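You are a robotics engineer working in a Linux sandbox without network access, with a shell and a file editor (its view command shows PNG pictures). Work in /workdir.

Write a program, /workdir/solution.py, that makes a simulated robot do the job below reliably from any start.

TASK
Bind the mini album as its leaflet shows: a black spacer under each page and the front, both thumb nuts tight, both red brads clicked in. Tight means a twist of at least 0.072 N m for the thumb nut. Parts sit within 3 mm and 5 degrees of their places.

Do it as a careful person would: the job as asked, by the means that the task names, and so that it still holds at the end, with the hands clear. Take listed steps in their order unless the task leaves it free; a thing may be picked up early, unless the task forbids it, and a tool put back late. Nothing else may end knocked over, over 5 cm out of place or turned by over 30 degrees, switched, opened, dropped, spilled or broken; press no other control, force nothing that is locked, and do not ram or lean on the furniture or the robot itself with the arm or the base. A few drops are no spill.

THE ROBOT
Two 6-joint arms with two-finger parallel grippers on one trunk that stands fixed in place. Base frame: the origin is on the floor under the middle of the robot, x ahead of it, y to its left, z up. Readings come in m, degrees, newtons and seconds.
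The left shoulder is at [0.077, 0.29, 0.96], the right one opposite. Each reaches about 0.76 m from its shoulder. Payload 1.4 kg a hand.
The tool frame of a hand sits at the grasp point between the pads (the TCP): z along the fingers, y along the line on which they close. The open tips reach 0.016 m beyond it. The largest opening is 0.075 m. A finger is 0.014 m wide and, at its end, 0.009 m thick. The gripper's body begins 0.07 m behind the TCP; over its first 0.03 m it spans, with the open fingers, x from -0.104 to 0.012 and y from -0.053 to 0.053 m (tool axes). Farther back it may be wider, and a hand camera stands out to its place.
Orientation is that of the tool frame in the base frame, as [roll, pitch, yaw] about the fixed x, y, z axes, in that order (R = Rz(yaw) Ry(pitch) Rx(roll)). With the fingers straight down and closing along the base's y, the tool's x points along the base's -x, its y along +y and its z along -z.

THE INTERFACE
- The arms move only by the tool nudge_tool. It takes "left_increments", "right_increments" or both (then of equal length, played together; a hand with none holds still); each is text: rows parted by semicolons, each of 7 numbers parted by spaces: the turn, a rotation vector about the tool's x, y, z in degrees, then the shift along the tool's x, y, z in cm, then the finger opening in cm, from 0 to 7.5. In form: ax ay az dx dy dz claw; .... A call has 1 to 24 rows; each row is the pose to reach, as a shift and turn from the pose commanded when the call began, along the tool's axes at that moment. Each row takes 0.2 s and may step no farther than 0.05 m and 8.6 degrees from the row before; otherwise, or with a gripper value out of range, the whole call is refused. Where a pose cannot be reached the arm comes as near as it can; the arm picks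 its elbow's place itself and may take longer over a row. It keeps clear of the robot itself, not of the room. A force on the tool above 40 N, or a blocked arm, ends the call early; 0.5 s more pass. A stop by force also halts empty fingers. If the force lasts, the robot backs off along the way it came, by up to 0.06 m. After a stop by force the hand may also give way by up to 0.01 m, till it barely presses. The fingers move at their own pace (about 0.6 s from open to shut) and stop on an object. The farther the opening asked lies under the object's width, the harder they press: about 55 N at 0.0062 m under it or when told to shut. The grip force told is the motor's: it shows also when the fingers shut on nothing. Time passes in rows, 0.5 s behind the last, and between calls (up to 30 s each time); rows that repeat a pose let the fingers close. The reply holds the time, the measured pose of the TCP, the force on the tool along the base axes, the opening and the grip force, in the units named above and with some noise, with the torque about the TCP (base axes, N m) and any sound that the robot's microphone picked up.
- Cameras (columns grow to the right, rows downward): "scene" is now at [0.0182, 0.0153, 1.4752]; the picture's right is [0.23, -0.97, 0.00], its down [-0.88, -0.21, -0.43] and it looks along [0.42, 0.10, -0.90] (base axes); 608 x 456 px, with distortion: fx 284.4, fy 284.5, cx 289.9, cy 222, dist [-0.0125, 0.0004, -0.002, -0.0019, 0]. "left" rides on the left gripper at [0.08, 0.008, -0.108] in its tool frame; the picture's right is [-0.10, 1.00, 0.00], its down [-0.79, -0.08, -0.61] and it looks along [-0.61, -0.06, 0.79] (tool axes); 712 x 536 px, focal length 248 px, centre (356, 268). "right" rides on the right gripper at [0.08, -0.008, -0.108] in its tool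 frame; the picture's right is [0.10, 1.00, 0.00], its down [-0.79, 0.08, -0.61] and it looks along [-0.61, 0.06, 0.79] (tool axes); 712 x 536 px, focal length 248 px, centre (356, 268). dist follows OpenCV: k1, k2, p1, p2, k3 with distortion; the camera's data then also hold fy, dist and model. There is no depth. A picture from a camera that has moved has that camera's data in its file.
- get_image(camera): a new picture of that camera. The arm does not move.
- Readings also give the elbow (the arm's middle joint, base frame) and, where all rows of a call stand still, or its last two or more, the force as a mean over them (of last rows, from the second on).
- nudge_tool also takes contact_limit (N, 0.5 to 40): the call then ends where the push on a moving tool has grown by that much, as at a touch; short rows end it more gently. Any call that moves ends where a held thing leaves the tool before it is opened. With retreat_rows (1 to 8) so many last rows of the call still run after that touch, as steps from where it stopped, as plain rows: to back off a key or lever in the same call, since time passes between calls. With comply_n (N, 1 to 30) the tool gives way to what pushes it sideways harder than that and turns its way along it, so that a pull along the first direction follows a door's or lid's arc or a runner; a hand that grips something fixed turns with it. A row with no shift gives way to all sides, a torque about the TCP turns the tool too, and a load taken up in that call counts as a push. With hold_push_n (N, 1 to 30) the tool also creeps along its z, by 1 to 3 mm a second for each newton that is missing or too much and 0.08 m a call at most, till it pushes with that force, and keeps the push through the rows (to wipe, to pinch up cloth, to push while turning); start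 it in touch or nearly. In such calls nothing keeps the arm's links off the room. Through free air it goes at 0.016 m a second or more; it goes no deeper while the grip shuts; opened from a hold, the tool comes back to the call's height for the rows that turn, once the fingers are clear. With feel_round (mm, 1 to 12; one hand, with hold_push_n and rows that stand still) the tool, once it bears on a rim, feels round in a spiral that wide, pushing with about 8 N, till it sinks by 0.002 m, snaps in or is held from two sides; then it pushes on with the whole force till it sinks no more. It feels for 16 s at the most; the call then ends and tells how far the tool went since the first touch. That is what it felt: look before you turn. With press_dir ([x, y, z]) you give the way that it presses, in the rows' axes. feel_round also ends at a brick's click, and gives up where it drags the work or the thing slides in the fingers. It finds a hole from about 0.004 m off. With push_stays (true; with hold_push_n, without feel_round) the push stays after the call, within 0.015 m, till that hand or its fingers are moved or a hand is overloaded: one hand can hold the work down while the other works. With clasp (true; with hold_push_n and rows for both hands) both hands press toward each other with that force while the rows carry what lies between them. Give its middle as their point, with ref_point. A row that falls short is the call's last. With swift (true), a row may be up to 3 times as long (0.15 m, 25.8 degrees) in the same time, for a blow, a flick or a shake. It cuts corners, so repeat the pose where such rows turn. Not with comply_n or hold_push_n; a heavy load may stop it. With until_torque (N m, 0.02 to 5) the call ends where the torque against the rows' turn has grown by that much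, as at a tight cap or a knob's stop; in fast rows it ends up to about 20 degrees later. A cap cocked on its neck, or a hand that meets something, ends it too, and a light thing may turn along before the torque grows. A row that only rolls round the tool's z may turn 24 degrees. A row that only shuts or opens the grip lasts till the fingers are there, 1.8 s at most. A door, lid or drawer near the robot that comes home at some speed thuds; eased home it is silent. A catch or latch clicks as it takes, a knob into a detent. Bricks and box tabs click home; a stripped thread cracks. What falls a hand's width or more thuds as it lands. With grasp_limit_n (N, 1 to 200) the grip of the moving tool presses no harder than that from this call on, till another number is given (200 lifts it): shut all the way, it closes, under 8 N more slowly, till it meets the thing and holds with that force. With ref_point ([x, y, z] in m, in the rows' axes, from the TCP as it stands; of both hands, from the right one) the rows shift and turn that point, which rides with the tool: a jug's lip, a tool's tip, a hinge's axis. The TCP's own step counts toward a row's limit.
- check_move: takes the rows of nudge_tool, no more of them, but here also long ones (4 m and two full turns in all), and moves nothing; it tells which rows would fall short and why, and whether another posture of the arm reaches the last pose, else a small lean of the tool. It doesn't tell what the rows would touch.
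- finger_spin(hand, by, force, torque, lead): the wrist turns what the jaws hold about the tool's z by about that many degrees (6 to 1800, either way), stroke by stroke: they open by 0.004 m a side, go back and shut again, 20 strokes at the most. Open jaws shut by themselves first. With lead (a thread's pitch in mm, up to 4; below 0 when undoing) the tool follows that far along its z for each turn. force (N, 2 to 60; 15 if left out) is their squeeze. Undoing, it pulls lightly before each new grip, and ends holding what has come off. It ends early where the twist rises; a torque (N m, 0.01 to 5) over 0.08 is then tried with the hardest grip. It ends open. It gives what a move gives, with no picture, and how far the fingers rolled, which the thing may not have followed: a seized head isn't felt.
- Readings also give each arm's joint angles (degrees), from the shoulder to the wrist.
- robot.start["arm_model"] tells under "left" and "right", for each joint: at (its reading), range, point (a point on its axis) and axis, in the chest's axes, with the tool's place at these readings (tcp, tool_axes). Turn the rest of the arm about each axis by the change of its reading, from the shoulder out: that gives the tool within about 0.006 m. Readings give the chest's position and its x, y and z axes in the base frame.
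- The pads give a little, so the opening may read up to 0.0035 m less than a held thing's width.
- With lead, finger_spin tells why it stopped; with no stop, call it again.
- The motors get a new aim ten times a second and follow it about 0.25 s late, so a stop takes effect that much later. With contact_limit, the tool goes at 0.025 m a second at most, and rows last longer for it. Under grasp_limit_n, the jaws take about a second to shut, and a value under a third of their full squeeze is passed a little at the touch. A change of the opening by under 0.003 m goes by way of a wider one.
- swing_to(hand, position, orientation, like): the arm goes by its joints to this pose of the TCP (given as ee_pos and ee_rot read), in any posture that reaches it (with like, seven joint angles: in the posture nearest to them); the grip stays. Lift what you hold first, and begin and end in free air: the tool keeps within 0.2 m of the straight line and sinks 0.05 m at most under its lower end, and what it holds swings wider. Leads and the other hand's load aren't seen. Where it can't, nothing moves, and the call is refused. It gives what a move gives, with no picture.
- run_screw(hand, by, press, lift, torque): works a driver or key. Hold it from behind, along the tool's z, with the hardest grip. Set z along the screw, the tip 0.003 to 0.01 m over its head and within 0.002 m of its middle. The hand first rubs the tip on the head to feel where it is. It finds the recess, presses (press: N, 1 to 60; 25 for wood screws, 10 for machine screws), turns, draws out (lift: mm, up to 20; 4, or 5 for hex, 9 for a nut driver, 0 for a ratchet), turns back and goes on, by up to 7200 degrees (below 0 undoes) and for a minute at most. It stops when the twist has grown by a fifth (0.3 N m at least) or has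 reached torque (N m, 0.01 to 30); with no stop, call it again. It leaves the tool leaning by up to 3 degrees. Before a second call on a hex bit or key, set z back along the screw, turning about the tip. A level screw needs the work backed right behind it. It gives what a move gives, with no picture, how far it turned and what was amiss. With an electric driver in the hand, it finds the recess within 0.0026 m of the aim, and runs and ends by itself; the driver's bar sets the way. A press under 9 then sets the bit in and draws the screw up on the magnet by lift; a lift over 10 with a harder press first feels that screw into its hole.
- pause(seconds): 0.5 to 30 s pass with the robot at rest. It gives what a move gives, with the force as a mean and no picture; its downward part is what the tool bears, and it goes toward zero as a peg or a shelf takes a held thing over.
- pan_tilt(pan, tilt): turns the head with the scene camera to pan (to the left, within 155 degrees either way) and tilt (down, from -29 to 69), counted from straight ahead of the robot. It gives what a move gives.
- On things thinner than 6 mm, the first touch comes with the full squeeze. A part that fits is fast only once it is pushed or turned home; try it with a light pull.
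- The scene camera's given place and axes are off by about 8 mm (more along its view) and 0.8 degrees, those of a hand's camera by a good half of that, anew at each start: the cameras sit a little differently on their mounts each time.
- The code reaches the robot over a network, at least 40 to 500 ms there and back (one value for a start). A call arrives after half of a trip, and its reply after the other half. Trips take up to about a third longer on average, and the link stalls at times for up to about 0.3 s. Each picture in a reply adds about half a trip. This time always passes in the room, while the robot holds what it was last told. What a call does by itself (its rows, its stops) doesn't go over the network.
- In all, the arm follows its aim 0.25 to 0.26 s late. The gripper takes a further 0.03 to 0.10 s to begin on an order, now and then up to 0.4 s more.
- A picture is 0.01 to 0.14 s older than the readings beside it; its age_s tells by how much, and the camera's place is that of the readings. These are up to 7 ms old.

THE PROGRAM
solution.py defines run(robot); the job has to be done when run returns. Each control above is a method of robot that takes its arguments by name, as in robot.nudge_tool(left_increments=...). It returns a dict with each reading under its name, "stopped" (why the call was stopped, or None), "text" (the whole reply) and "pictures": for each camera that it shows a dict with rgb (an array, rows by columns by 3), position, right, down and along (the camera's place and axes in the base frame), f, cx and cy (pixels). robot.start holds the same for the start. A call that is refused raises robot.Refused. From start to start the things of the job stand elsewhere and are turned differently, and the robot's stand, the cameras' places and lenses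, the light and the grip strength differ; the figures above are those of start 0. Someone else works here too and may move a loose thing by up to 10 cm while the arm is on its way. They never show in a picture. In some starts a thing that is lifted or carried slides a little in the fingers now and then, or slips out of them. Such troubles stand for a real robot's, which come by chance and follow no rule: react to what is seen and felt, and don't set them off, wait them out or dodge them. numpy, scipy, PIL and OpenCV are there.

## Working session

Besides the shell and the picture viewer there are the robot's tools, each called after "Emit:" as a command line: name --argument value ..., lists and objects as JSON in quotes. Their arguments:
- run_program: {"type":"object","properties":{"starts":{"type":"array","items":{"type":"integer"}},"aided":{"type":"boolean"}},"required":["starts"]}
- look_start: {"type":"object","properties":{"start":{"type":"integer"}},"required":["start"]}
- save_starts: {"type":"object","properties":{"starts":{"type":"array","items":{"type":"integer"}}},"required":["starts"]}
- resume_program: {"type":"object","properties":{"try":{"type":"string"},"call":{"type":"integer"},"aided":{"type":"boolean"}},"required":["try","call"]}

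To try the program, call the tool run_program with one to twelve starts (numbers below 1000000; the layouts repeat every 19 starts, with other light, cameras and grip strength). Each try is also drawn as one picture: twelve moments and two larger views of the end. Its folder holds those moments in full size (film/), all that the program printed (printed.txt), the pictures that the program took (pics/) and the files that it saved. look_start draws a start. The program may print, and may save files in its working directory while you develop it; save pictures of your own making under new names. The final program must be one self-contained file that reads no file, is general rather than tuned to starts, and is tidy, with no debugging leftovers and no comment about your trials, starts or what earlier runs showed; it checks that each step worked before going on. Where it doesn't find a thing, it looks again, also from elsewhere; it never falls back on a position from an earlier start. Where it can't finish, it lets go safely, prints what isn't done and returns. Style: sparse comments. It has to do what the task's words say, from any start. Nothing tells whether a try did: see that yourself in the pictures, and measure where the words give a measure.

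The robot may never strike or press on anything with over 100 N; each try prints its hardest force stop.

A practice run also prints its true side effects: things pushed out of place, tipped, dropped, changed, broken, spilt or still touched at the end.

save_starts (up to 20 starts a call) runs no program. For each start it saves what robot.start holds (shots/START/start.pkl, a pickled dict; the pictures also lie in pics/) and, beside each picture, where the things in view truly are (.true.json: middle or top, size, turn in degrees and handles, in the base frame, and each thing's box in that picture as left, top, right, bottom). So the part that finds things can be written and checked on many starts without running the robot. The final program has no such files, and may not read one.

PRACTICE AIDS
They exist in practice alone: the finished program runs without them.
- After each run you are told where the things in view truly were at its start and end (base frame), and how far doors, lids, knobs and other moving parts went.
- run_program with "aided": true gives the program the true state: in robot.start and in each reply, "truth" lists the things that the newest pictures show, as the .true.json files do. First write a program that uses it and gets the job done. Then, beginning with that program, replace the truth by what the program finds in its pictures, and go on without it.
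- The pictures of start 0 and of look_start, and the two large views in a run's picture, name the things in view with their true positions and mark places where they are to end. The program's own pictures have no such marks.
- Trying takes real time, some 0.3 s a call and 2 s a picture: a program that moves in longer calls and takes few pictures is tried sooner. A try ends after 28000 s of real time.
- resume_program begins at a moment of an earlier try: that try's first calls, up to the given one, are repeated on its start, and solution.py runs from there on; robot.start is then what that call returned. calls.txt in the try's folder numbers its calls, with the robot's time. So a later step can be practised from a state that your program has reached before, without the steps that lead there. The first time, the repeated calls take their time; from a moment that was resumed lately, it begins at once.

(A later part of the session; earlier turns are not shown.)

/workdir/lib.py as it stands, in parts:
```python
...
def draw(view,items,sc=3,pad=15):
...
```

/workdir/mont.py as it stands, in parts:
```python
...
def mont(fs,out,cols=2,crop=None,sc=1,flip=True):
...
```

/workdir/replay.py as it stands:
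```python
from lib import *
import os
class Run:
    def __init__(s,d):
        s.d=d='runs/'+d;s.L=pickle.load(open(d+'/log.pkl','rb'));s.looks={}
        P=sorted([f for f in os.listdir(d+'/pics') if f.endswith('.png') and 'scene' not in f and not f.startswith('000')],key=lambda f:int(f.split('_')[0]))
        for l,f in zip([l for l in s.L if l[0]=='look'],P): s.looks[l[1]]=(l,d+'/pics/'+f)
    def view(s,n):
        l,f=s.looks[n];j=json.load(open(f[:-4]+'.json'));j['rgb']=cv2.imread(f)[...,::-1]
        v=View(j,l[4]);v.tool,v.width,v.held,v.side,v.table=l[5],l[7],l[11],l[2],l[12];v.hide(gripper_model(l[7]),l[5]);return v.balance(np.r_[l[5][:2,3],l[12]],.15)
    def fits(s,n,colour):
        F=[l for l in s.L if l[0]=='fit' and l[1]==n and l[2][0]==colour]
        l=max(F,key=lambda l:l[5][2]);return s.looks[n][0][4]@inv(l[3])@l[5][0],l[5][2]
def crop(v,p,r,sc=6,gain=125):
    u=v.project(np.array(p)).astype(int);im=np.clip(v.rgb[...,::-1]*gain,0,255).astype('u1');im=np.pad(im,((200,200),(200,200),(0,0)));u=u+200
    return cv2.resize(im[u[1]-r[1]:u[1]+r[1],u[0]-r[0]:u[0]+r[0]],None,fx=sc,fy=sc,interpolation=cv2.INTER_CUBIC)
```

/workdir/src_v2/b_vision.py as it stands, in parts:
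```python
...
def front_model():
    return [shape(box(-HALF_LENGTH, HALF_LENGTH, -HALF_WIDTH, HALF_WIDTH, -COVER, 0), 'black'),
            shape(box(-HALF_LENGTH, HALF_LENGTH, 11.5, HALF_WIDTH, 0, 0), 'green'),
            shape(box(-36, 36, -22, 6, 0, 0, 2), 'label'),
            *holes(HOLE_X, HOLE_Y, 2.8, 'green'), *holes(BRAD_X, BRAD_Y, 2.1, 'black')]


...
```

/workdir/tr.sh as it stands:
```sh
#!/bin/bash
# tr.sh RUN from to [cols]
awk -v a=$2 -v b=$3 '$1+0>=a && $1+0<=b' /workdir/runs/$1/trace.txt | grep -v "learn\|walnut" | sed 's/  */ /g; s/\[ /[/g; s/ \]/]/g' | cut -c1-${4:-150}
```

```bash
cd /workdir && grep -n "====\|TROUBLE\|gaps\|TEXT\|SPUN\| pat" runs/012_start3/trace.txt | sed 's/  */ /g' | cut -c1-420
```

```text
52: 96 bind ==== spacer call 25
137: 178 gaps -> None
138: 178 pat ((np.float64(0.0), 0.0206, np.float64(0.004)), 4, (1.5, 1))
149: 198 gaps -> [0.47 0.73]
150: 198 bind ==== blue call 79
291: 330 gaps -> [24.86 26.24]
292: 330 pat ((np.float64(0.005528469990382923), 0.0206, np.float64(0.03155238525157639)), 4, (1.5, 1))
303: 350 gaps -> [2.12 2.23]
304: 350 pat ((np.float64(0.0004435537999617663), 0.0206, np.float64(0.008175300519733624)), 4, (1.5, 1))
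313: 370 gaps -> [2.12 1.31]
314: 370 pat ((np.float64(-0.0032437850373771247), 0.0206, np.float64(0.007710705598670604)), 4, (1.5, 1))
324: 382 gaps -> [2.11 1.48]
325: 382 pat ((np.float64(-0.002496992372051577), 0.0206, np.float64(0.007796611593488123)), 4, (1.5, 1))
332: 396 bind ==== spacer call 187
398: 461 gaps -> [24.77 20. ]
399: 461 pat ((np.float64(-0.019079056161294128), 0.0206, np.float64(0.0323836042862028)), 4, (1.5, 1))
410: 476 gaps -> [-2.52 0.71]
411: 476 bind ==== red call 231
471: 541 gaps -> [21.11 21.85]
472: 541 pat ((np.float64(0.0029492271487292776), 0.0206, np.float64(0.033480556242324704)), 4, (1.5, 1))
483: 557 gaps -> [0.47 1.45]
484: 557 bind ==== spacer call 273
529: 605 gaps -> [1.47 0.36]
530: 605 bind ==== cream call 300
576: 653 gaps -> [0.62 1.34]
577: 653 bind ==== spacer call 326
639: 714 gaps -> [-2.37 -0.23]
640: 714 bind ==== green call 360
661: 747 bind ==== green call 378
722: 810 gaps -> [-0.36 1.76]
723: 810 bind ==== spacer call 413
768: 851 gaps -> [-0.44 1.02]
769: 851 bind ==== front call 439
834: 920 gaps -> [-0.73 -0.32]
835: 920 screw_on ==== nut call 471
842: 932 screw_on ==== nut call 477
874: 971 screw_on ==== nut call 504
916: 1063 TEXT fingers rolled: 88.0
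917: 1063 TEXT strokes: 5
918: 1063 TEXT stopped: the arm has no room for the strokes
920: 1063 SPUN [ 6.44 -19.48 -3.32 0.69 -0.92 -76.04] 0.0132 [0.9, 0.6, -0.1] [0.0, 0.03, 0.17]
927: 1108 TEXT fingers rolled: 130.0
928: 1108 TEXT strokes: 2
929: 1108 TEXT stopped: the grip shut on nothing
931: 1108 SPUN [ 3.7 -2.77 -2.45 2.28 -0.65 -75.04] 0.0042 [0.3, 1.1, 1.4] [-0.02, 0.06, 0.03]
938: 1131 TEXT fingers rolled: 0.0
939: 1131 TEXT strokes: 0
940: 1131 TEXT stopped: the jaws are shut, and hold nothing
942: 1131 SPUN [-0.65 1.35 7.96 0.74 -0.52 75.27] 0.0 [0.4, -0.1, 0.0] [0.0, -0.02, 0.02]
949: 1225 TEXT fingers rolled: 92.0
950: 1225 TEXT strokes: 3
951: 1225 TEXT stopped: the grip shut on nothing
953: 1225 SPUN [ -5.18 8.87 -1.96 3.5 2.71 -74.81] 0.0001 [1.0, 0.8, 0.2] [0.0, 0.0, -0.01]
959: 1248 TEXT fingers rolled: 0.0
960: 1248 TEXT strokes: 0
961: 1248 TEXT stopped: the jaws are shut, and hold nothing
963: 1248 SPUN [-0.68 1.56 7.73 0.5 -0.29 75.33] 0.0 [0.8, -0.9, -0.9] [0.05, -0.03, 0.0]
969: 1266 TEXT fingers rolled: 0.0
970: 1266 TEXT strokes: 0
971: 1266 TEXT stopped: the jaws are shut, and hold nothing
973: 1266 SPUN [-0.18 -1.36 7.64 0.22 0.17 75.45] 0.0001 [1.3, 2.0, 0.1] [-0.02, 0.0, 0.01]
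979: 1342 TEXT fingers rolled: 131.0
980: 1342 TEXT strokes: 4
981: 1342 TEXT stopped: the grip shut on nothing
983: 1342 SPUN [ 8.87 -7.12 -2.85 1.33 -0.81 -76.04] 0.0 [0.6, 0.7, 0.6] [-0.01, -0.04, -0.01]
991: 1367 screw_on ==== nut call 595
996: 1371 screw_on ==== nut call 598
1028: 1410 screw_on ==== nut call 623
1063: 1523 TEXT fingers rolled: 143.0
1064: 1523 TEXT strokes: 5
1065: 1523 SPUN [ 1.59 -1.15 -3.44 0.09 0.8 -85.49] 0.0751 [-1.6, -1.9, 0.0] [0.01, -0.02, 0.14]
1071: 1601 TEXT fingers rolled: 142.0
1072: 1601 TEXT strokes: 4
1073: 1601 TEXT stopped: the grip shut on nothing
1075: 1601 SPUN [ 9.25 -12.25 -2.91 0.77 -1.3 -85.89] 0.0002 [-0.7, -0.1, 0.2] [0.01, 0.0, 0.03]
1081: 1686 TEXT fingers rolled: 143.0
1082: 1686 TEXT strokes: 5
1083: 1686 SPUN [ 7.9 11.54 -1.43 3.49 0.28 -85.09] 0.0747 [3.4, 0.3, 3.5] [-0.03, 0.12, 0.18]
1089: 1763 TEXT fingers rolled: 142.0
1090: 1763 TEXT strokes: 4
1091: 1763 SPUN [ 2.01 4.78 -3.1 1.51 0.81 -85.14] 0.0747 [0.1, 1.0, 3.4] [-0.03, 0.07, 0.12]
1097: 1823 TEXT fingers rolled: 142.0
1098: 1823 TEXT strokes: 4
1099: 1823 TEXT stopped: the grip shut on nothing
1101: 1823 SPUN [ 10.97 -11.99 -5.59 0.58 -2.85 -85.23] 0.0001 [0.6, 1.2, -0.1] [-0.01, -0.02, 0.01]
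1107: 1890 TEXT fingers rolled: 142.0
1108: 1890 TEXT strokes: 4
1109: 1890 TEXT stopped: the grip shut on nothing
1111: 1890 SPUN [ 10.25 -11.76 -5.63 0.79 -2.61 -85.53] 0.0001 [0.2, -0.3, 0.2] [-0.02, -0.07, 0.03]
1117: 1973 TEXT fingers rolled: 143.0
1118: 1973 TEXT strokes: 5
1119: 1973 SPUN [ -1.78 0.01 -7.13 -0.23 0.14 -84.91] 0.075 [0.5, 0.4, 3.1] [-0.04, 0.1, 0.13]
1120: 1978 TEXT stopped in row 23 (right hand): the held thing left the tool; the commanded pose is now the measured one
1122: 1978 go TROUBLE the right arm was stopped: stopped in row 23 (right hand): the held thing left the tool; the commanded pose is now the measured one
1123: 1978 screw_on TROUBLE the right arm was stopped: stopped in row 23 (right hand): the held thing left the tool; the commanded pose is now the measured one
1127: 1980 screw_on ==== nut call 701
1137: 1997 screw_on ==== nut call 712
1169: 2076 TEXT stopped: the force on the tool changed by as much as was asked; the commanded pose is now the measured one
1170: 2076 TEXT fingers rolled: 16.0
1171: 2076 TEXT strokes: 1
1173: 2076 SPUN [ 0.33 -0.7 41.22 -0.97 -1.15 -1.89] 0.0749 [1.2, 1.1, -0.7] [0.02, 0.0, 0.01]
1179: 2123 TEXT fingers rolled: 123.0
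1180: 2123 TEXT strokes: 5
1181: 2123 TEXT stopped: the arm has no room for the strokes
1183: 2123 SPUN [ 3.69 -5.62 -3.38 0.39 -0.46 -102.21] 0.0174 [-0.8, 0.4, -0.4] [-0.04, -0.05, 0.13]
1189: 2186 TEXT fingers rolled: 123.0
1190: 2186 TEXT strokes: 5
1191: 2186 TEXT stopped: the arm has no room for the strokes
1193: 2186 SPUN [ 7.44 -14.69 -10.89 -0.32 -1.84 -102.73] 0.0171 [1.2, 0.1, -0.7] [0.0, -0.06, 0.17]
1199: 2257 TEXT fingers rolled: 95.0
1200: 2257 TEXT strokes: 5
1201: 2257 TEXT stopped: the arm has no room for the strokes
1203: 2257 SPUN [ 6.17 -8.35 -5.93 0.14 -0.38 -102.7 ] 0.0161 [1.8, 0.5, 0.3] [-0.01, 0.0, 0.16]
1209: 2301 TEXT fingers rolled: 123.0
1210: 2301 TEXT strokes: 5
1211: 2301 TEXT stopped: the arm has no room for the strokes
1213: 2301 SPUN [ 4.08 -6.37 -5.49 -0.25 -2.19 -101.85] 0.0171 [1.9, 0.2, 0.4] [-0.01, 0.01, 0.13]
1219: 2361 TEXT fingers rolled: 123.0
1220: 2361 TEXT strokes: 5
1221: 2361 TEXT stopped: the arm has no room for the strokes
1223: 2361 SPUN [ 6.16 -8.33 -9.16 0.2 -1.42 -102.33] 0.0165 [1.9, 0.3, 0.8] [0.0, -0.05, 0.18]
1229: 2420 TEXT fingers rolled: 120.0
1230: 2420 TEXT strokes: 2
1231: 2420 TEXT stopped: the grip shut on nothing
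1233: 2420 SPUN [ -4.14 2.18 -12.18 -0.84 0. -100.95] 0.0202 [3.0, 1.2, 0.0] [0.02, -0.03, -0.04]
1241: 2439 click_in ==== brad call 804
1246: 2443 click_in ==== brad call 807
1248: 2443 click_in TROUBLE the brad lies out of reach
1251: 2443 click_in ==== brad call 807
1253: 2443 click_in TROUBLE the brad lies out of reach
1256: 2443 click_in ==== brad call 807
1258: 2443 click_in TROUBLE the brad lies out of reach
1261: 2443 click_in ==== brad call 807
1263: 2443 click_in TROUBLE the brad lies out of reach
1266: 2443 click_in ==== brad call 807
1268: 2443 click_in TROUBLE the brad lies out of reach
```

```bash
cd /workdir && ./tr.sh 012_start3 198 335 125 | grep -v " o[0-9]" | head -90
```

```text
 198 go -> [397. -2. 817.] x2 off [-5.45 -0.03 -19.59] [-0.96 1.53 0.21] F [1.3, 0.2, 0.7] w 39.9
 198 gaps -> [0.47 0.73]
 198 bind ==== blue call 79
 198 plan -> blue cost 14 right grip [-9. 0. 11.] tilt 10
 201 go -> [392. -3. 835.] x1 off [2.42 2. 1.87] [0.06 -0.25 0.1] F [3.7, 2.3, -1.3] w 75.0
 205 go -> [281. 127. 835.] x1 off [0.35 -0.02 -2.26] [-0.29 0.03 0.19] F [0.6, 0.5, 0.9] w 75.0
 206 go -> [281. 127. 824.] x1 off [-2.75 -2.04 -1.02] [-0.42 0.18 0.09] F [0.8, -0.1, 1.1] w 75.0
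 206 sight -> True [275.7 124.1 771.6] yaw -138.6 lean 0.8
 211 go -> [283. 130. 797.] x2 off [0.63 1.24 2.5] [0.71 -0.19 -0.19] F [-0.2, 1.2, -0.6] w 75.0
 211 sight -> True [274.7 125.1 771.7] yaw -138.4 lean 1.0
 213 go -> [282. 131. 783.] x1 off [-0.62 0.76 0.52] [-0.19 -0.09 0.] F [1.8, 2.5, 1.2] w 75.0
 214 grip -> w 56.6 f 44.1
 214 take -> True
 216 go -> [280. 132. 795.] x1 off [-0.25 0.63 -0.62] [-0.07 0.07 0.] F [-1.2, -0.7, -0.8] w 56.6
 218 go -> [280. 133. 835.] x1 off [-0.19 -0.12 1.27] [0.06 -0.07 0.1] F [-4.7, -9.2, -0.9] w 56.6
 222 go -> [360. -26. 835.] x1 off [1.29 -0.3 -0.81] [0.02 -0.14 -0.32] F [-0.7, 0.7, 1.0] w 56.6
 223 go -> [360. -26. 834.] x1 off [-0.43 -0.96 1.13] [0.34 -0.2 0.16] F [2.2, 1.5, -0.1] w 56.6
 223 check -> [1.03 -23.88 15.13 1.03 -23.12 15.4]
 228 go -> [376. -11. 823.] x3 off [-0.19 0.41 1.61] [0.09 -0.14 0.27] F [1.2, 0.8, -0.5] w 56.6
 228 check -> [-0.35 -0.03 3.91 -0.35 0.23 3.6]
 233 press -> [376. -11. 815.] x0 off [1.44 -0.8 4.51] [0.28 -0.62 -0.24] F [-1.7, -0.3, 2.3] w 56.6
 233 check -> [1.73 0.76 -0.12 1.73 0.34 0.14]
 239 press -> [376. -11. 815.] x0 off [1.46 -0.89 4.5] [0.44 -0.61 -0.22] F [-2.7, -1.0, 0.8] w 56.6
 239 check -> [1.72 0.95 -0.35 1.72 0.6 -0.1]
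 244 press -> [376. -11. 815.] x0 off [2.31 -0.4 4.39] [0.34 -0.74 -0.34] F [-2.2, -1.8, 1.7] w 56.6
 244 check -> [1.92 1.6 -0.59 1.92 1.08 -0.1]
 246 go -> [378. -11. 828.] x1 off [1.1 0.53 1.01] [0.28 -0.24 -0.18] F [1.5, 1.6, -0.9] w 56.6
 246 check -> [2.08 2.73 8.83 2.07 2.04 9.43]
 250 go -> [376. -11. 823.] x2 off [-0.03 -0. -0.94] [-0.21 -0.04 0.03] F [-1.6, -1.1, 0.2] w 56.6
 250 check -> [0.12 -0.03 1.68 0.12 -0.02 1.91]
 255 press -> [376. -11. 815.] x0 off [1.8 1.4 4.66] [0.42 -0.49 0.08] F [-1.7, -0.8, 1.0] w 56.6
 255 check -> [0.17 2.31 0.09 0.17 2.32 0.07]
 260 press -> [376. -11. 815.] x0 off [2.74 1.03 4.43] [0.36 -0.51 0.06] F [-3.6, -1.9, -0.2] w 56.6
 260 check -> [1.28 2.99 -0.24 1.28 3.02 0.16]
 265 press -> [376. -11. 815.] x0 off [2.34 1.15 4.9] [0.1 -0.26 -0.01] F [-3.2, -2.4, 0.4] w 56.6
 265 check -> [0.37 2.47 -0.23 0.37 2.46 0.01]
 268 go -> [378. -9. 828.] x1 off [1.71 1.95 2.37] [0.26 -0.06 0.13] F [-0.4, 0.2, -1.3] w 56.6
 268 check -> [-0.19 4.63 9.78 -0.19 4.94 10.01]
 273 go -> [376. -11. 823.] x3 off [0.65 0.24 -1.4] [0.11 0.15 -0.06] F [-0.9, -1.1, -0.8] w 56.6
 273 check -> [0.93 0.96 1.63 0.92 0.74 1.69]
 275 go -> [376. -11. 823.] x1 off [-0.35 0.39 -0.91] [-0.18 0.12 0.16] F [0.0, -1.0, -0.9] w 56.6
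 275 check -> [-0.67 -0.3 1.6 -0.67 -0.09 1.76]
 280 press -> [376. -11. 815.] x0 off [0.31 -0.47 3.75] [0.16 0.03 -0.23] F [-6.8, -5.2, 0.2] w 56.6
 280 check -> [0.12 0.66 -0.95 0.12 0.33 -0.83]
 285 press -> [376. -11. 815.] x0 off [1.03 0.85 4.95] [0.22 -0.35 0.07] F [-0.8, 0.4, -0.4] w 56.6
 285 check -> [-0.11 0.9 -0.44 -0.11 0.82 -0.05]
 290 press -> [376. -11. 815.] x0 off [0.46 -0.47 3.68] [0.32 -0.27 -0.15] F [-4.7, -2.1, 0.0] w 56.6
 290 check -> [0.49 0.37 -1.19 0.48 0.01 -1.06]
 293 go -> [376. -11. 828.] x1 off [1.99 0.92 5.84] [0.44 -0.24 0.13] F [-0.1, 1.0, -0.3] w 56.6
 293 check -> [1.02 2.15 13.65 1.02 1.95 14.03]
 298 go -> [376. -11. 823.] x3 off [0.17 0.44 0.79] [0.18 0.09 0.02] F [-5.7, -4.3, -0.4] w 56.6
 298 check -> [-0.54 0.62 3.5 -0.55 0.41 3.44]
 303 press -> [376. -11. 815.] x0 off [-0.95 -0.65 0.73] [0.04 0.08 0.39] F [-3.0, -1.3, 0.1] w 56.6
 303 check -> [-0.21 -0.97 -3.91 -0.21 -0.56 -3.85]
 307 press -> [376. -10. 804.] x0 off [1.13 0.03 8.36] [0.07 -0.35 -0.12] F [0.2, 1.1, 2.9] w 56.6
 307 check -> [0.53 0.97 -7.87 0.52 0.7 -7.23]
 311 press -> [376. -11. 805.] x0 off [0.87 0.51 6.93] [-0.06 -0.52 -0.15] F [-2.2, -1.0, 1.7] w 56.6
 311 check -> [0.38 0.98 -9.31 0.36 0.75 -7.25]
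 315 press -> [376. -11. 804.] x0 off [0.29 0.42 6.84] [-0.25 -0.59 0.27] F [-3.9, -1.5, 1.8] w 56.6
 315 check -> [0.11 0.38 -9.21 0.09 0.69 -7.46]
 320 press -> [376. -11. 804.] x0 off [0.48 0.45 7.12] [-0.26 -0.36 0.16] F [-3.0, -1.7, 2.8] w 56.6
 320 check -> [0.09 0.58 -8.91 0.07 0.64 -7.07]
 324 press -> [376. -11. 804.] x0 off [0.17 0.1 7.66] [-0.35 -0.49 -0.02] F [-1.7, -0.4, 2.7] w 56.6
 324 check -> [-0.01 0.41 -8.02 -0.02 0.38 -6.75]
 328 grip -> w 65.7 f 0.0
 330 go -> [377. -11. 837.] x2 off [2.38 1.61 2.32] [0.56 -0.13 0.08] F [-1.4, -0.7, -1.7] w 65.7
 330 gaps -> [24.86 26.24]
 330 pat ((np.float64(0.005528469990382923), 0.0206, np.float64(0.03155238525157639)), 4, (1.5, 1))
```

```bash
cd /workdir && grep -n "====\|TROUBLE\|gaps\|TEXT\|SPUN\| pat\|plan\|sight ->" runs/012_start12/trace.txt | sed 's/  */ /g; s/np.float64//g' | cut -c1-120; head -16 runs/012_start12/trace.txt | cut -c1-100; ls runs/012_start12/film
```

```text
52: 101 bind ==== spacer call 25
53: 101 plan -> spacer cost 15 right grip [-7. 0. 12.] tilt 25
57: 109 sight -> True [557.2 40.2 745.9] yaw 43.7 lean 0.8
60: 113 sight -> True [555.7 40.1 746.7] yaw 43.7 lean 0.7
122: 182 gaps -> [29.03 30.31]
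123: 182 pat (((0.0050946721444039), 0.0206, (0.03366983216917353)), 4, (1.5, 1))
134: 198 gaps -> [-0.54 -1.49]
135: 198 bind ==== blue call 77
136: 198 plan -> blue cost 22 left grip [-16. 0. 12.] tilt 15
142: 214 sight -> True [266.2 99.2 745.1] yaw -139.1 lean 0.2
145: 217 sight -> True [266.1 100. 745.9] yaw -138.9 lean 0.2
197: 267 gaps -> [5.13 5.92]
198: 267 pat (((0.0031578096237710462), 0.0206, (0.011527323291776444)), 4, (1.5, 1))
209: 285 gaps -> [-0.24 -0.14]
210: 285 bind ==== spacer call 118
211: 285 plan -> spacer cost 13 left grip [-5. 0. 12.] tilt 20
216: 293 sight -> True [523.9 73.4 748. ] yaw 43.9 lean 0.9
219: 297 sight -> True [523.8 73. 748.1] yaw 43.9 lean 1.0
256: 332 gaps -> [-0.93 -0.33]
257: 332 bind ==== red call 145
258: 332 plan -> red cost 18 right grip [-5. 0. 12.] tilt 20
264: 347 sight -> True [ 606.2 -186.4 743. ] yaw 50.4 lean 0.5
267: 350 sight -> True [ 605.3 -185.1 742.2] yaw 50.4 lean 0.8
304: 390 gaps -> [0.66 0.51]
305: 390 bind ==== spacer call 174
306: 390 plan -> spacer cost 14 left grip [-4. 0. 12.] tilt 15
312: 403 sight -> True [490.3 108.2 747.5] yaw 43.8 lean 2.7
315: 405 sight -> True [489.8 107.9 747.2] yaw 43.9 lean 2.0
367: 456 gaps -> [-2.67 -0.74]
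368: 456 bind ==== cream call 208
369: 456 plan -> cream cost 13 right grip [-3. 0. 11.] tilt 10
375: 469 sight -> True [ 534.9 -129.4 744.2] yaw 50.4 lean 0.5
378: 473 sight -> True [ 534.2 -129.3 743.5] yaw 50.3 lean 0.5
430: 530 gaps -> [0.68 0.74]
431: 530 bind ==== spacer call 245
432: 530 plan -> spacer cost 13 left grip [-4. 0. 12.] tilt 15
438: 542 sight -> True [456.2 141.7 747.2] yaw 43.8 lean 1.9
441: 544 sight -> True [455.2 140.8 747.3] yaw 43.9 lean 2.0
498: 601 gaps -> [14.67 15.5 ]
499: 601 pat (((0.0033435049945647888), 0.0206, (0.0370845485952354)), 4, (1.5, 1))
510: 623 gaps -> [-1.39 0.36]
511: 623 bind ==== green call 293
512: 623 plan -> green cost 17 left grip [-0. 0. 10.] tilt 0
516: 630 sight -> True [350.2 331.1 738. ] yaw 126.8 lean 10.1
518: 630 bind ==== green call 296
519: 630 plan -> green cost 29 left grip [12. 0. 10.] tilt 0
524: 644 sight -> True [310.8 303.6 745.1] yaw -50.4 lean 0.9
526: 644 bind ==== green call 300
527: 644 plan -> green cost 6 left grip [-3. 0. 11.] tilt 10
532: 658 sight -> True [312.2 304.6 745.5] yaw -50.3 lean 1.0
535: 661 sight -> True [311.9 304.9 746.6] yaw -50.1 lean 1.1
587: 720 gaps -> [0.34 0.72]
588: 720 bind ==== spacer call 333
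589: 720 plan -> spacer cost 7 left grip [-4. 0. 12.] tilt 15
593: 727 sight -> True [420.9 174. 746.4] yaw 43.5 lean 2.3
596: 731 sight -> True [420.9 174.8 747. ] yaw 43.7 lean 2.6
628: 764 gaps -> [8.56 9.38]
629: 764 pat (((0.00328902398241232), 0.0206, (0.036971520096787364)), 4, (1.5, 1))
639: 785 gaps -> [6.12 8.31]
640: 785 pat (((0.008768132401677939), 0.0206, (0.03521313211988542)), 4, (1.5, 1))
649: 807 gaps -> None
650: 807 pat (((0.0), 0.0206, (0.028)), 4, (1.5, 1))
659: 830 gaps -> None
660: 830 pat (((0.0), 0.0206, (0.028)), 4, (1.5, 1))
666: 849 bind ==== front call 395
667: 849 plan -> front cost 6 left grip [-3. 0. 11.] tilt 10
671: 854 sight -> False [313. 312.6 745.4] yaw -48.0 lean 0.0
673: 854 bind ==== front call 398
678: 863 bind ==== front call 401
681: 863 bind ==== front call 402
684: 863 bind ==== front call 403
687: 863 bind ==== front call 404
    3   go -> [ 250. -370. 1000.] x1 off [-0.2  -1.49 -0.4 ] [-0.9  -0.    0.13] F [-0.2, 1.5, -0.6]
    6   go -> [ 250.  370. 1000.] x1 off [-3.05  1.49  1.5 ] [ 0.5  -0.5  -0.15] F [1.2, 0.0, 1.8] w
    6     o001 walnut 0.97 120 [-6.95 -7.17 25.41  0.02 -0.06  3.11] (6 fits)
    6   survey -> 
      spacer [557.   40.6 745.4] yaw 42.0 lean 0.0
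      blue [265.  102.6 745.4] yaw -138.0 lean 0.0
      spacer [525.   76.6 745.4] yaw 42.0 lean 0.0
      red [ 607.  -187.4  745.4] yaw 48.0 lean 0.0
      spacer [491.  110.6 745.4] yaw 42.0 lean 0.0
      cream [ 537.  -131.4  745.4] yaw 48.0 lean 0.0
      spacer [457.  144.6 745.4] yaw 42.0 lean 0.0
      green [281.  234.6 745.4] yaw 36.0 lean 0.0
      spacer [425.  180.6 745.4] yaw 42.0 lean 0.0
      front [313.  312.6 745.4] yaw -48.0 lean 0.0
    6  find_album -> [377.   -5.4 745.4] yaw -44.9 lean 0.0
   40   go -> [377.  -5. 865.] x1 off [ 4.33 -4.29  1.09] [-1.07  0.33  0.68] F [-5.7, 4.5, 0.1] w 7
00_0s.png
01_77s.png
02_108s.png
03_156s.png
04_196s.png
05_281s.png
06_350s.png
07_483s.png
08_607s.png
09_838s.png
10_880s.png
11_897s.png
```

View /workdir/runs/012_start12/film.png

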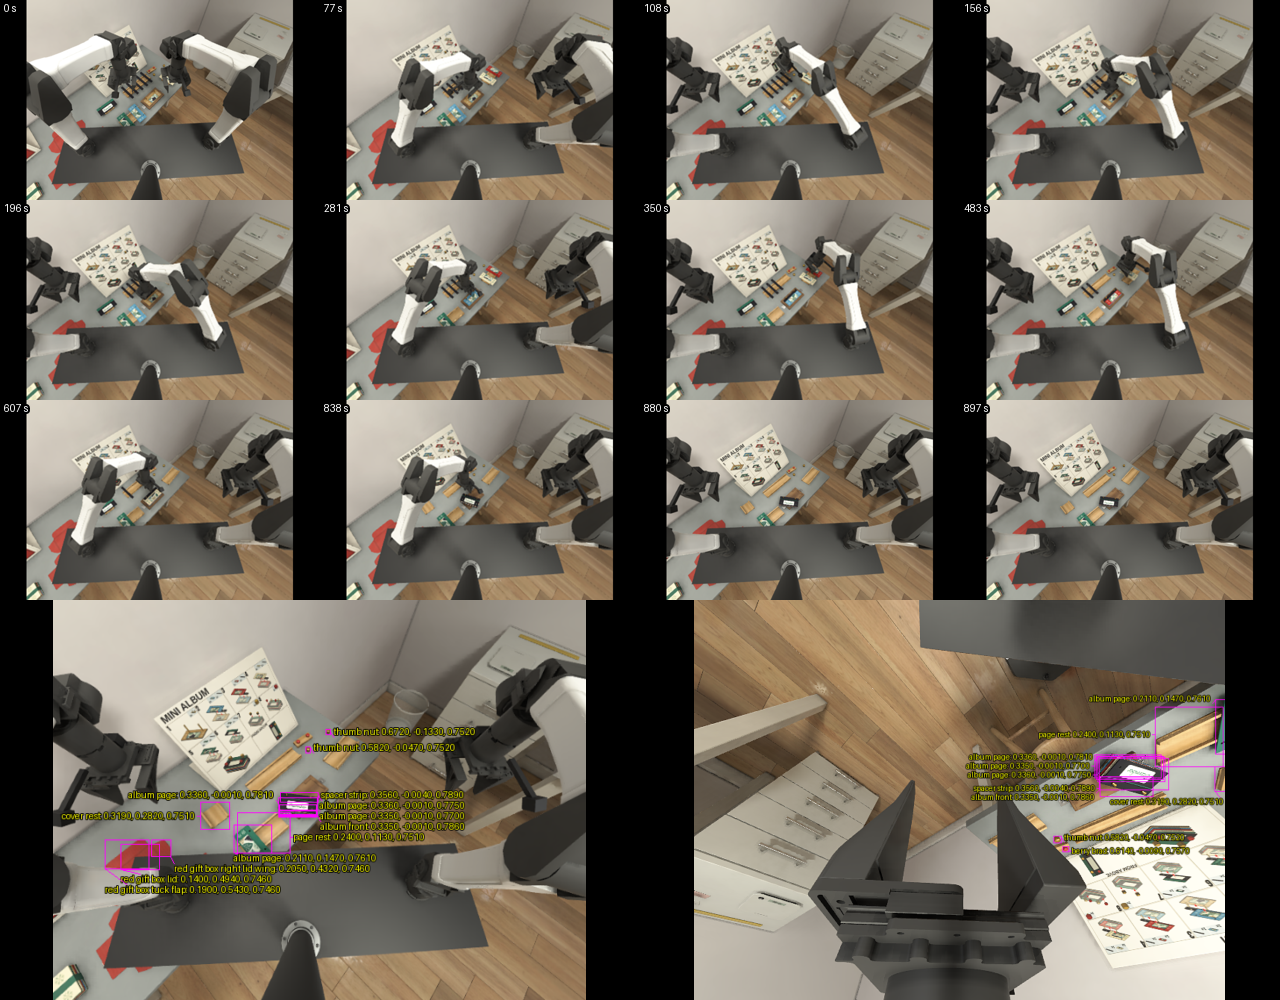

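```bash
cd /workdir && ./tr.sh 012_start3 172 198 125 | sed 's/np.float64//g'; ./tr.sh 012_start3 331 396 125| sed 's/np.float64//g' | grep -v " o[0-9]"; ./tr.sh 012_start12 755 810 125| sed 's/np.float64//g'
```

```text
 172 press -> [391. 4. 805.] x0 off [2.05 -1.1 6.72] [0.11 -0.65 0.08] F [-0.5, 1.6, 2.9] w 14.5
 172 o028 black 0.81 108 [0.04 -0. -0.04 0.15 -0.05 0.01] (16 fits)
 172 check -> [2.53 0.71 -9.15 2.53 0.79 -8.45]
 176 grip -> w 23.8 f 0.1
 178 go -> [393. 2. 836.] x2 off [2.56 1.1 2.72] [0.13 -0.06 0.12] F [4.4, 6.3, -0.1] w 23.8
 178 o029 black 0.55 167 [-0.16 0.77 15.7 1.27 1.58 0.47] (5 fits)
 178 gaps -> None
 178 pat (((0.0), 0.0206, (0.004)), 4, (1.5, 1))
 181 go -> [397. -2. 835.] x1 off [-0.92 -1.57 -2.54] [-0.11 0.52 0.24] F [-7.3, -4.4, -1.0] w 0.0
 184 go -> [397. -2. 802.] x2 off [-0.02 -0.43 15.94] [0.27 -0.08 0.13] F [2.1, -1.9, 14.8] w 0.0
 187 go -> [397. -2. 790.] x2 off [-0.35 -1.27 28.6] [0.31 -0.08 0.13] F [-4.5, -9.0, 26.4] w 0.0
 194 press -> [397. -2. 787.] x1 off [-0.28 -1.01 31.96] [0.16 0.23 -0.08] F [-3.6, -6.0, 20.4] w 0.0
 198 go -> [397. -2. 817.] x2 off [-5.45 -0.03 -19.59] [-0.96 1.53 0.21] F [1.3, 0.2, 0.7] w 39.9
 198 o031 black 0.86 197 [-0.42 0.26 -0.22 0.93 -0.63 0.25] 
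 198 gaps -> [0.47 0.73]
 198 bind ==== blue call 79
 198 plan -> blue cost 14 right grip [-9. 0. 11.] tilt 10
 338 go -> [401. -6. 835.] x2 off [1.15 0.41 5.86] [0.63 0.07 0.] F [-1.4, -0.5, -0.1] w 0.0
 340 go -> [401. -6. 830.] x1 off [-1.39 0.86 -1.96] [-0.39 0.09 -0.09] F [-2.9, -2.6, 0.1] w 0.0
 342 go -> [401. -6. 818.] x1 off [0.44 -0.06 -0.18] [0.38 0.23 0.27] F [0.7, 0.6, 1.0] w 0.0
 346 press -> [401. -6. 815.] x0 off [2.66 -3.49 -3.92] [-0.87 -0.45 -0.42] F [-0.8, 0.1, 1.6] w 0.0
 350 go -> [401. -6. 845.] x2 off [0.48 -0.42 -4.45] [-0.37 0.1 -0.06] F [0.2, -0.2, -2.1] w 39.8
 350 gaps -> [2.12 2.23]
 350 pat (((0.0004435537999617663), 0.0206, (0.008175300519733624)), 4, (1.5, 1))
 352 go -> [397. -3. 807.] x1 off [-1.35 -0.43 1.17] [0.26 0.06 0.18] F [-0.4, -0.4, 0.7] w 0.2
 362 go -> [397. -3. 795.] x8 off [-1.08 -0.62 0.31] [-0.03 0.31 0.07] F [4.6, 3.9, 2.7] w 0.3
 367 press -> [397. -3. 792.] x0 off [0.52 -1.68 1.95] [-0.58 0. -0.08] F [-3.7, -2.5, 8.2] w 0.4
 370 go -> [397. -3. 822.] x2 off [13.32 6.02 -3.59] [1.59 -4.4 -0.32] F [2.6, 1.0, -1.0] w 40.6
 370 gaps -> [2.12 1.31]
 370 pat (((-0.0032437850373771247), 0.0206, (0.007710705598670604)), 4, (1.5, 1))
 372 go -> [395. -0. 806.] x1 off [-1.82 -0.68 -3.23] [-0.23 0.65 -0.22] F [-6.4, -4.2, 0.9] w 0.3
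 374 go -> [395. -0. 794.] x1 off [0.8 0.22 0.74] [-0.1 0.1 0.15] F [-0.3, 0.5, 1.3] w 0.3
 379 press -> [395. -0. 791.] x0 off [1.34 -1.48 0.82] [-0.31 -0.64 -0.06] F [-5.0, -3.1, 3.9] w 0.1
 382 go -> [395. -0. 821.] x2 off [1.19 0.23 1.37] [0.28 -0.39 -0.42] F [6.9, 4.4, -1.6] w 40.4
 382 gaps -> [2.11 1.48]
 382 pat (((-0.002496992372051577), 0.0206, (0.007796611593488123)), 4, (1.5, 1))
 386 go -> [395. -1. 806.] x2 off [-0.55 0.66 0.99] [-0.21 -0.19 0.32] F [-0.2, -0.6, -0.4] w 0.0
 389 go -> [395. -1. 794.] x1 off [-0.38 0.41 1.15] [0.07 -0.28 -0.05] F [5.4, 4.6, 0.4] w 0.0
 393 press -> [395. -1. 791.] x0 off [-0.56 0.32 1.29] [0.13 -0.07 0.26] F [-3.9, -0.3, 4.7] w 0.4
 396 go -> [395. -1. 821.] x2 off [-0.26 0.33 -3.99] [-0.3 0.06 -0.32] F [0.4, 0.4, -1.5] w 39.7
 396 bind ==== spacer call 187
 396 plan -> spacer cost 14 right grip [-7. 0. 12.] tilt 25
 758 press -> [389. 12. 792.] x0 off [-0.56 -1.59 1.65] [-0.06 0.07 0.06] F [-4.5, 4.9, 0.3] w 14.8
 758 o112 black 0.84 146 [0.3 -0.2 -0.67 0.5 -0.07 -0.01] 
 758 check -> [0.72 0.19 -6.72 0.72 0.56 -6.03]
 762 grip -> w 23.8 f 0.0
 764 go -> [389. 12. 819.] x2 off [0.45 -1.33 0.97] [-0.02 0.23 -0.08] F [5.5, -4.1, -0.8] w 23.8
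 764 o113 black 0.93 209 [0.85 0.07 5.22 0.68 -5.99 0.34] (5 fits)
 764 gaps -> [8.56 9.38]
 764 pat (((0.00328902398241232), 0.0206, (0.036971520096787364)), 4, (1.5, 1))
 770 go -> [394. 7. 813.] x1 off [-0.6 0.17 -2.48] [0.02 0.4 0.06] F [-8.3, 5.6, 0.1] w 0.0
 771 go -> [394. 7. 813.] x1 off [0.68 -1.01 2.04] [-0.34 -0.37 0.07] F [4.5, -2.7, 0.1] w 0.0
 777 go -> [394. 7. 801.] x3 off [-0.89 0.08 -0.86] [-0.04 0.42 0.27] F [0.0, 1.2, 0.4] w 0.0
 782 press -> [394. 7. 798.] x0 off [-2.48 6.27 -9.49] [1.63 0.45 -0.08] F [-3.8, 2.3, 1.4] w 0.0
 785 go -> [394. 7. 828.] x2 off [-0.98 3.35 -7.16] [0.98 0.45 -0.23] F [-5.1, 4.6, -2.1] w 39.4
 785 o115 black 0.72 212 [0.23 1.51 0.37 -37.78 -1.7 0.04] (5 fits)
 785 gaps -> [6.12 8.31]
 785 pat (((0.008768132401677939), 0.0206, (0.03521313211988542)), 4, (1.5, 1))
 794 go -> [398. 3. 813.] x2 off [-0.28 0.33 6.44] [-0.58 -0.53 0.18] F [-0.3, 1.4, -0.3] w 0.0
 796 go -> [398. 3. 812.] x1 off [1.06 -1.31 -1.09] [-0.08 -0.18 -0.06] F [-0.9, 0.7, 1.1] w 0.0
 799 go -> [398. 3. 800.] x1 off [-0.69 1.14 0.] [0.07 0.11 -0.25] F [0.3, -0.7, 1.3] w 0.0
 804 press -> [398. 3. 797.] x0 off [-0.89 0.85 -5.58] [0.27 0.44 0.13] F [-1.6, 2.1, 2.3] w 0.0
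 807 go -> [398. 3. 827.] x2 off [1.32 -1.29 0.84] [-0.35 -0.17 -0.04] F [1.6, -0.5, -1.1] w 40.0
 807 o117 black 0.23 207 [2.04 0.07 5.04 2. -2.2 0.06] (5 fits)
 807 gaps -> None
 807 pat (((0.0), 0.0206, (0.028)), 4, (1.5, 1))
```

```bash
cd /workdir && grep -n "====\|TROUBLE\|gaps\|plan" runs/012_start7/trace.txt | sed 's/  */ /g; s/np.float64//g' | cut -c1-100 | grep -v "====" | head -44; t=$(grep "==== front" runs/012_start7/trace.txt | head -1 | awk '{print $1}'); ./tr.sh 012_start7 $t $((t+130)) 110 | grep "check\|black" | awk '/black/{s=$2" "$4" "$5; next}{print $0, "|", s}' | head -24
```

```text
53: 87 plan -> spacer cost 16 right grip [-8. 0. 11.] tilt 30
152: 173 gaps -> [0.19 0.4 ]
154: 173 plan -> blue cost 34 right grip [-45. 0. 11.] tilt 10
240: 249 gaps -> [24.94 26.77]
252: 267 gaps -> [-0.38 0.25]
254: 267 plan -> spacer cost 13 right grip [-7. 0. 12.] tilt 25
313: 320 gaps -> [24.18 15.64]
325: 342 gaps -> [-1.21 0.7 ]
327: 342 plan -> red cost 10 right grip [-4. 0. 12.] tilt 15
387: 392 gaps -> [0.21 0.14]
389: 392 plan -> spacer cost 13 right grip [-7. 0. 12.] tilt 25
528: 507 gaps -> [20.83 21.64]
540: 520 gaps -> [21.85 20.38]
551: 532 gaps -> [22.05 22.15]
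562: 543 gaps -> [21.06 20.65]
571: 554 plan -> cream cost 7 right grip [-3. 0. 11.] tilt 10
629: 606 gaps -> [0.26 0.82]
631: 606 plan -> spacer cost 13 left grip [-4. 0. 12.] tilt 15
692: 662 gaps -> [-2.51 0.26]
694: 662 plan -> None
695: 662 plan -> green cost 19 right grip [ 0. -0. 10.] tilt 0
696: 662 plan -> green cost 19 right grip [-0. 0. 10.] tilt 0
697: 662 plan -> green cost 14 left grip [-3. 0. 11.] tilt -10
715: 686 plan -> green cost 19 right grip [ 0. -0. 10.] tilt 0
756: 729 gaps -> [-1.38 -0.08]
758: 729 plan -> spacer cost 13 left grip [-4. 0. 12.] tilt 15
799: 769 gaps -> [0.51 0.53]
801: 769 plan -> front cost 6 left grip [-3. 0. 11.] tilt 10
925: 904 bind TROUBLE the front does not go on the posts
938: 922 plan -> front cost 6 left grip [-3. 0. 11.] tilt 10
1066: 1057 bind TROUBLE the front does not go on the posts
1079: 1080 plan -> front cost 6 left grip [-3. 0. 11.] tilt 10
1202: 1215 bind TROUBLE the front does not go on the posts
1215: 1235 plan -> front cost 6 left grip [-3. 0. 11.] tilt 10
1333: 1359 bind TROUBLE the front does not go on the posts
1346: 1376 plan -> front cost 6 left grip [-3. 0. 11.] tilt 10
1484: 1525 bind TROUBLE the front does not go on the posts
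1497: 1544 plan -> front cost 6 left grip [-3. 0. 11.] tilt 10
1625: 1674 bind TROUBLE the front does not go on the posts
 790 check -> [-1.43 -21.55 15.28 -1.48 -21.59 12.53] | o151 0.81 448
 794 check -> [0.69 1.09 2.72 0.69 1.26 3.54] | o152 0.81 449
 799 check -> [-0.05 -0.08 3.22 -0.05 -0.02 2.9] | o153 0.81 449
 806 check -> [0.06 -0.29 2.48 0.05 -0.76 3.32] | o154 0.8 449
 812 check -> [-0.28 0.41 3.21 -0.28 0.24 3.53] | o155 0.78 448
 819 check -> [0.12 -0.15 2.62 0.12 -0.42 3.64] | o156 0.81 447
 823 check -> [-1.49 -0.11 8.55 -1.5 -0.45 9.89] | o157 0.82 447
 826 check -> [0.68 -0.08 2.46 0.68 0.04 2.6] | o158 0.81 447
 833 check -> [0.45 0.36 2.95 0.45 0.08 2.75] | o159 0.81 447
 839 check -> [0.64 0.56 2.49 0.63 0.57 3.25] | o160 0.8 447
 846 check -> [0.82 0.7 2.46 0.82 0.84 2.91] | o161 0.8 447
 850 check -> [-0.44 1.29 9.95 -0.45 1.43 9.52] | o162 0.81 448
 853 check -> [0.22 0.13 3.21 0.22 0.13 3.61] | o163 0.81 447
 860 check -> [0.17 0.3 2.96 0.16 0. 2.29] | o164 0.82 444
 865 check -> [0.22 0.38 2.85 0.22 0.27 2.93] | o165 0.78 445
 872 check -> [0.5 0.63 2.57 0.5 0.57 2.87] | o166 0.81 444
 876 check -> [-1.91 0.84 7.77 -1.92 0.85 6.99] | o167 0.81 445
 880 check -> [0.21 0.34 2.91 0.21 0.19 3.04] | o168 0.81 444
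 887 check -> [0.36 0.25 2.29 0.36 0.61 2.48] | o169 0.8 445
 893 check -> [0.43 0.45 2.72 0.42 0.76 2.75] | o170 0.79 442
```

```bash
cd /workdir && python3 - <<'EOP'
from replay import *
ims=[]
for d,n in (('012_start7',154),('012_start3',None)):
    r=Run(d)
    if n is None: n=[l[1] for l in r.L if l[0]=='fit' and l[2]==('black',7)][3]
    v=r.view(n); T,s=r.fits(n,'black'); print(n,s)
    im=draw(v,[(front_model(),T)],sc=4)[::-1,::-1]; ims.append(im)
mont(ims,'v/a.png',2,flip=False)
EOP
```

```text
154 0.8023715415019763
144 0.8162055335968379
```

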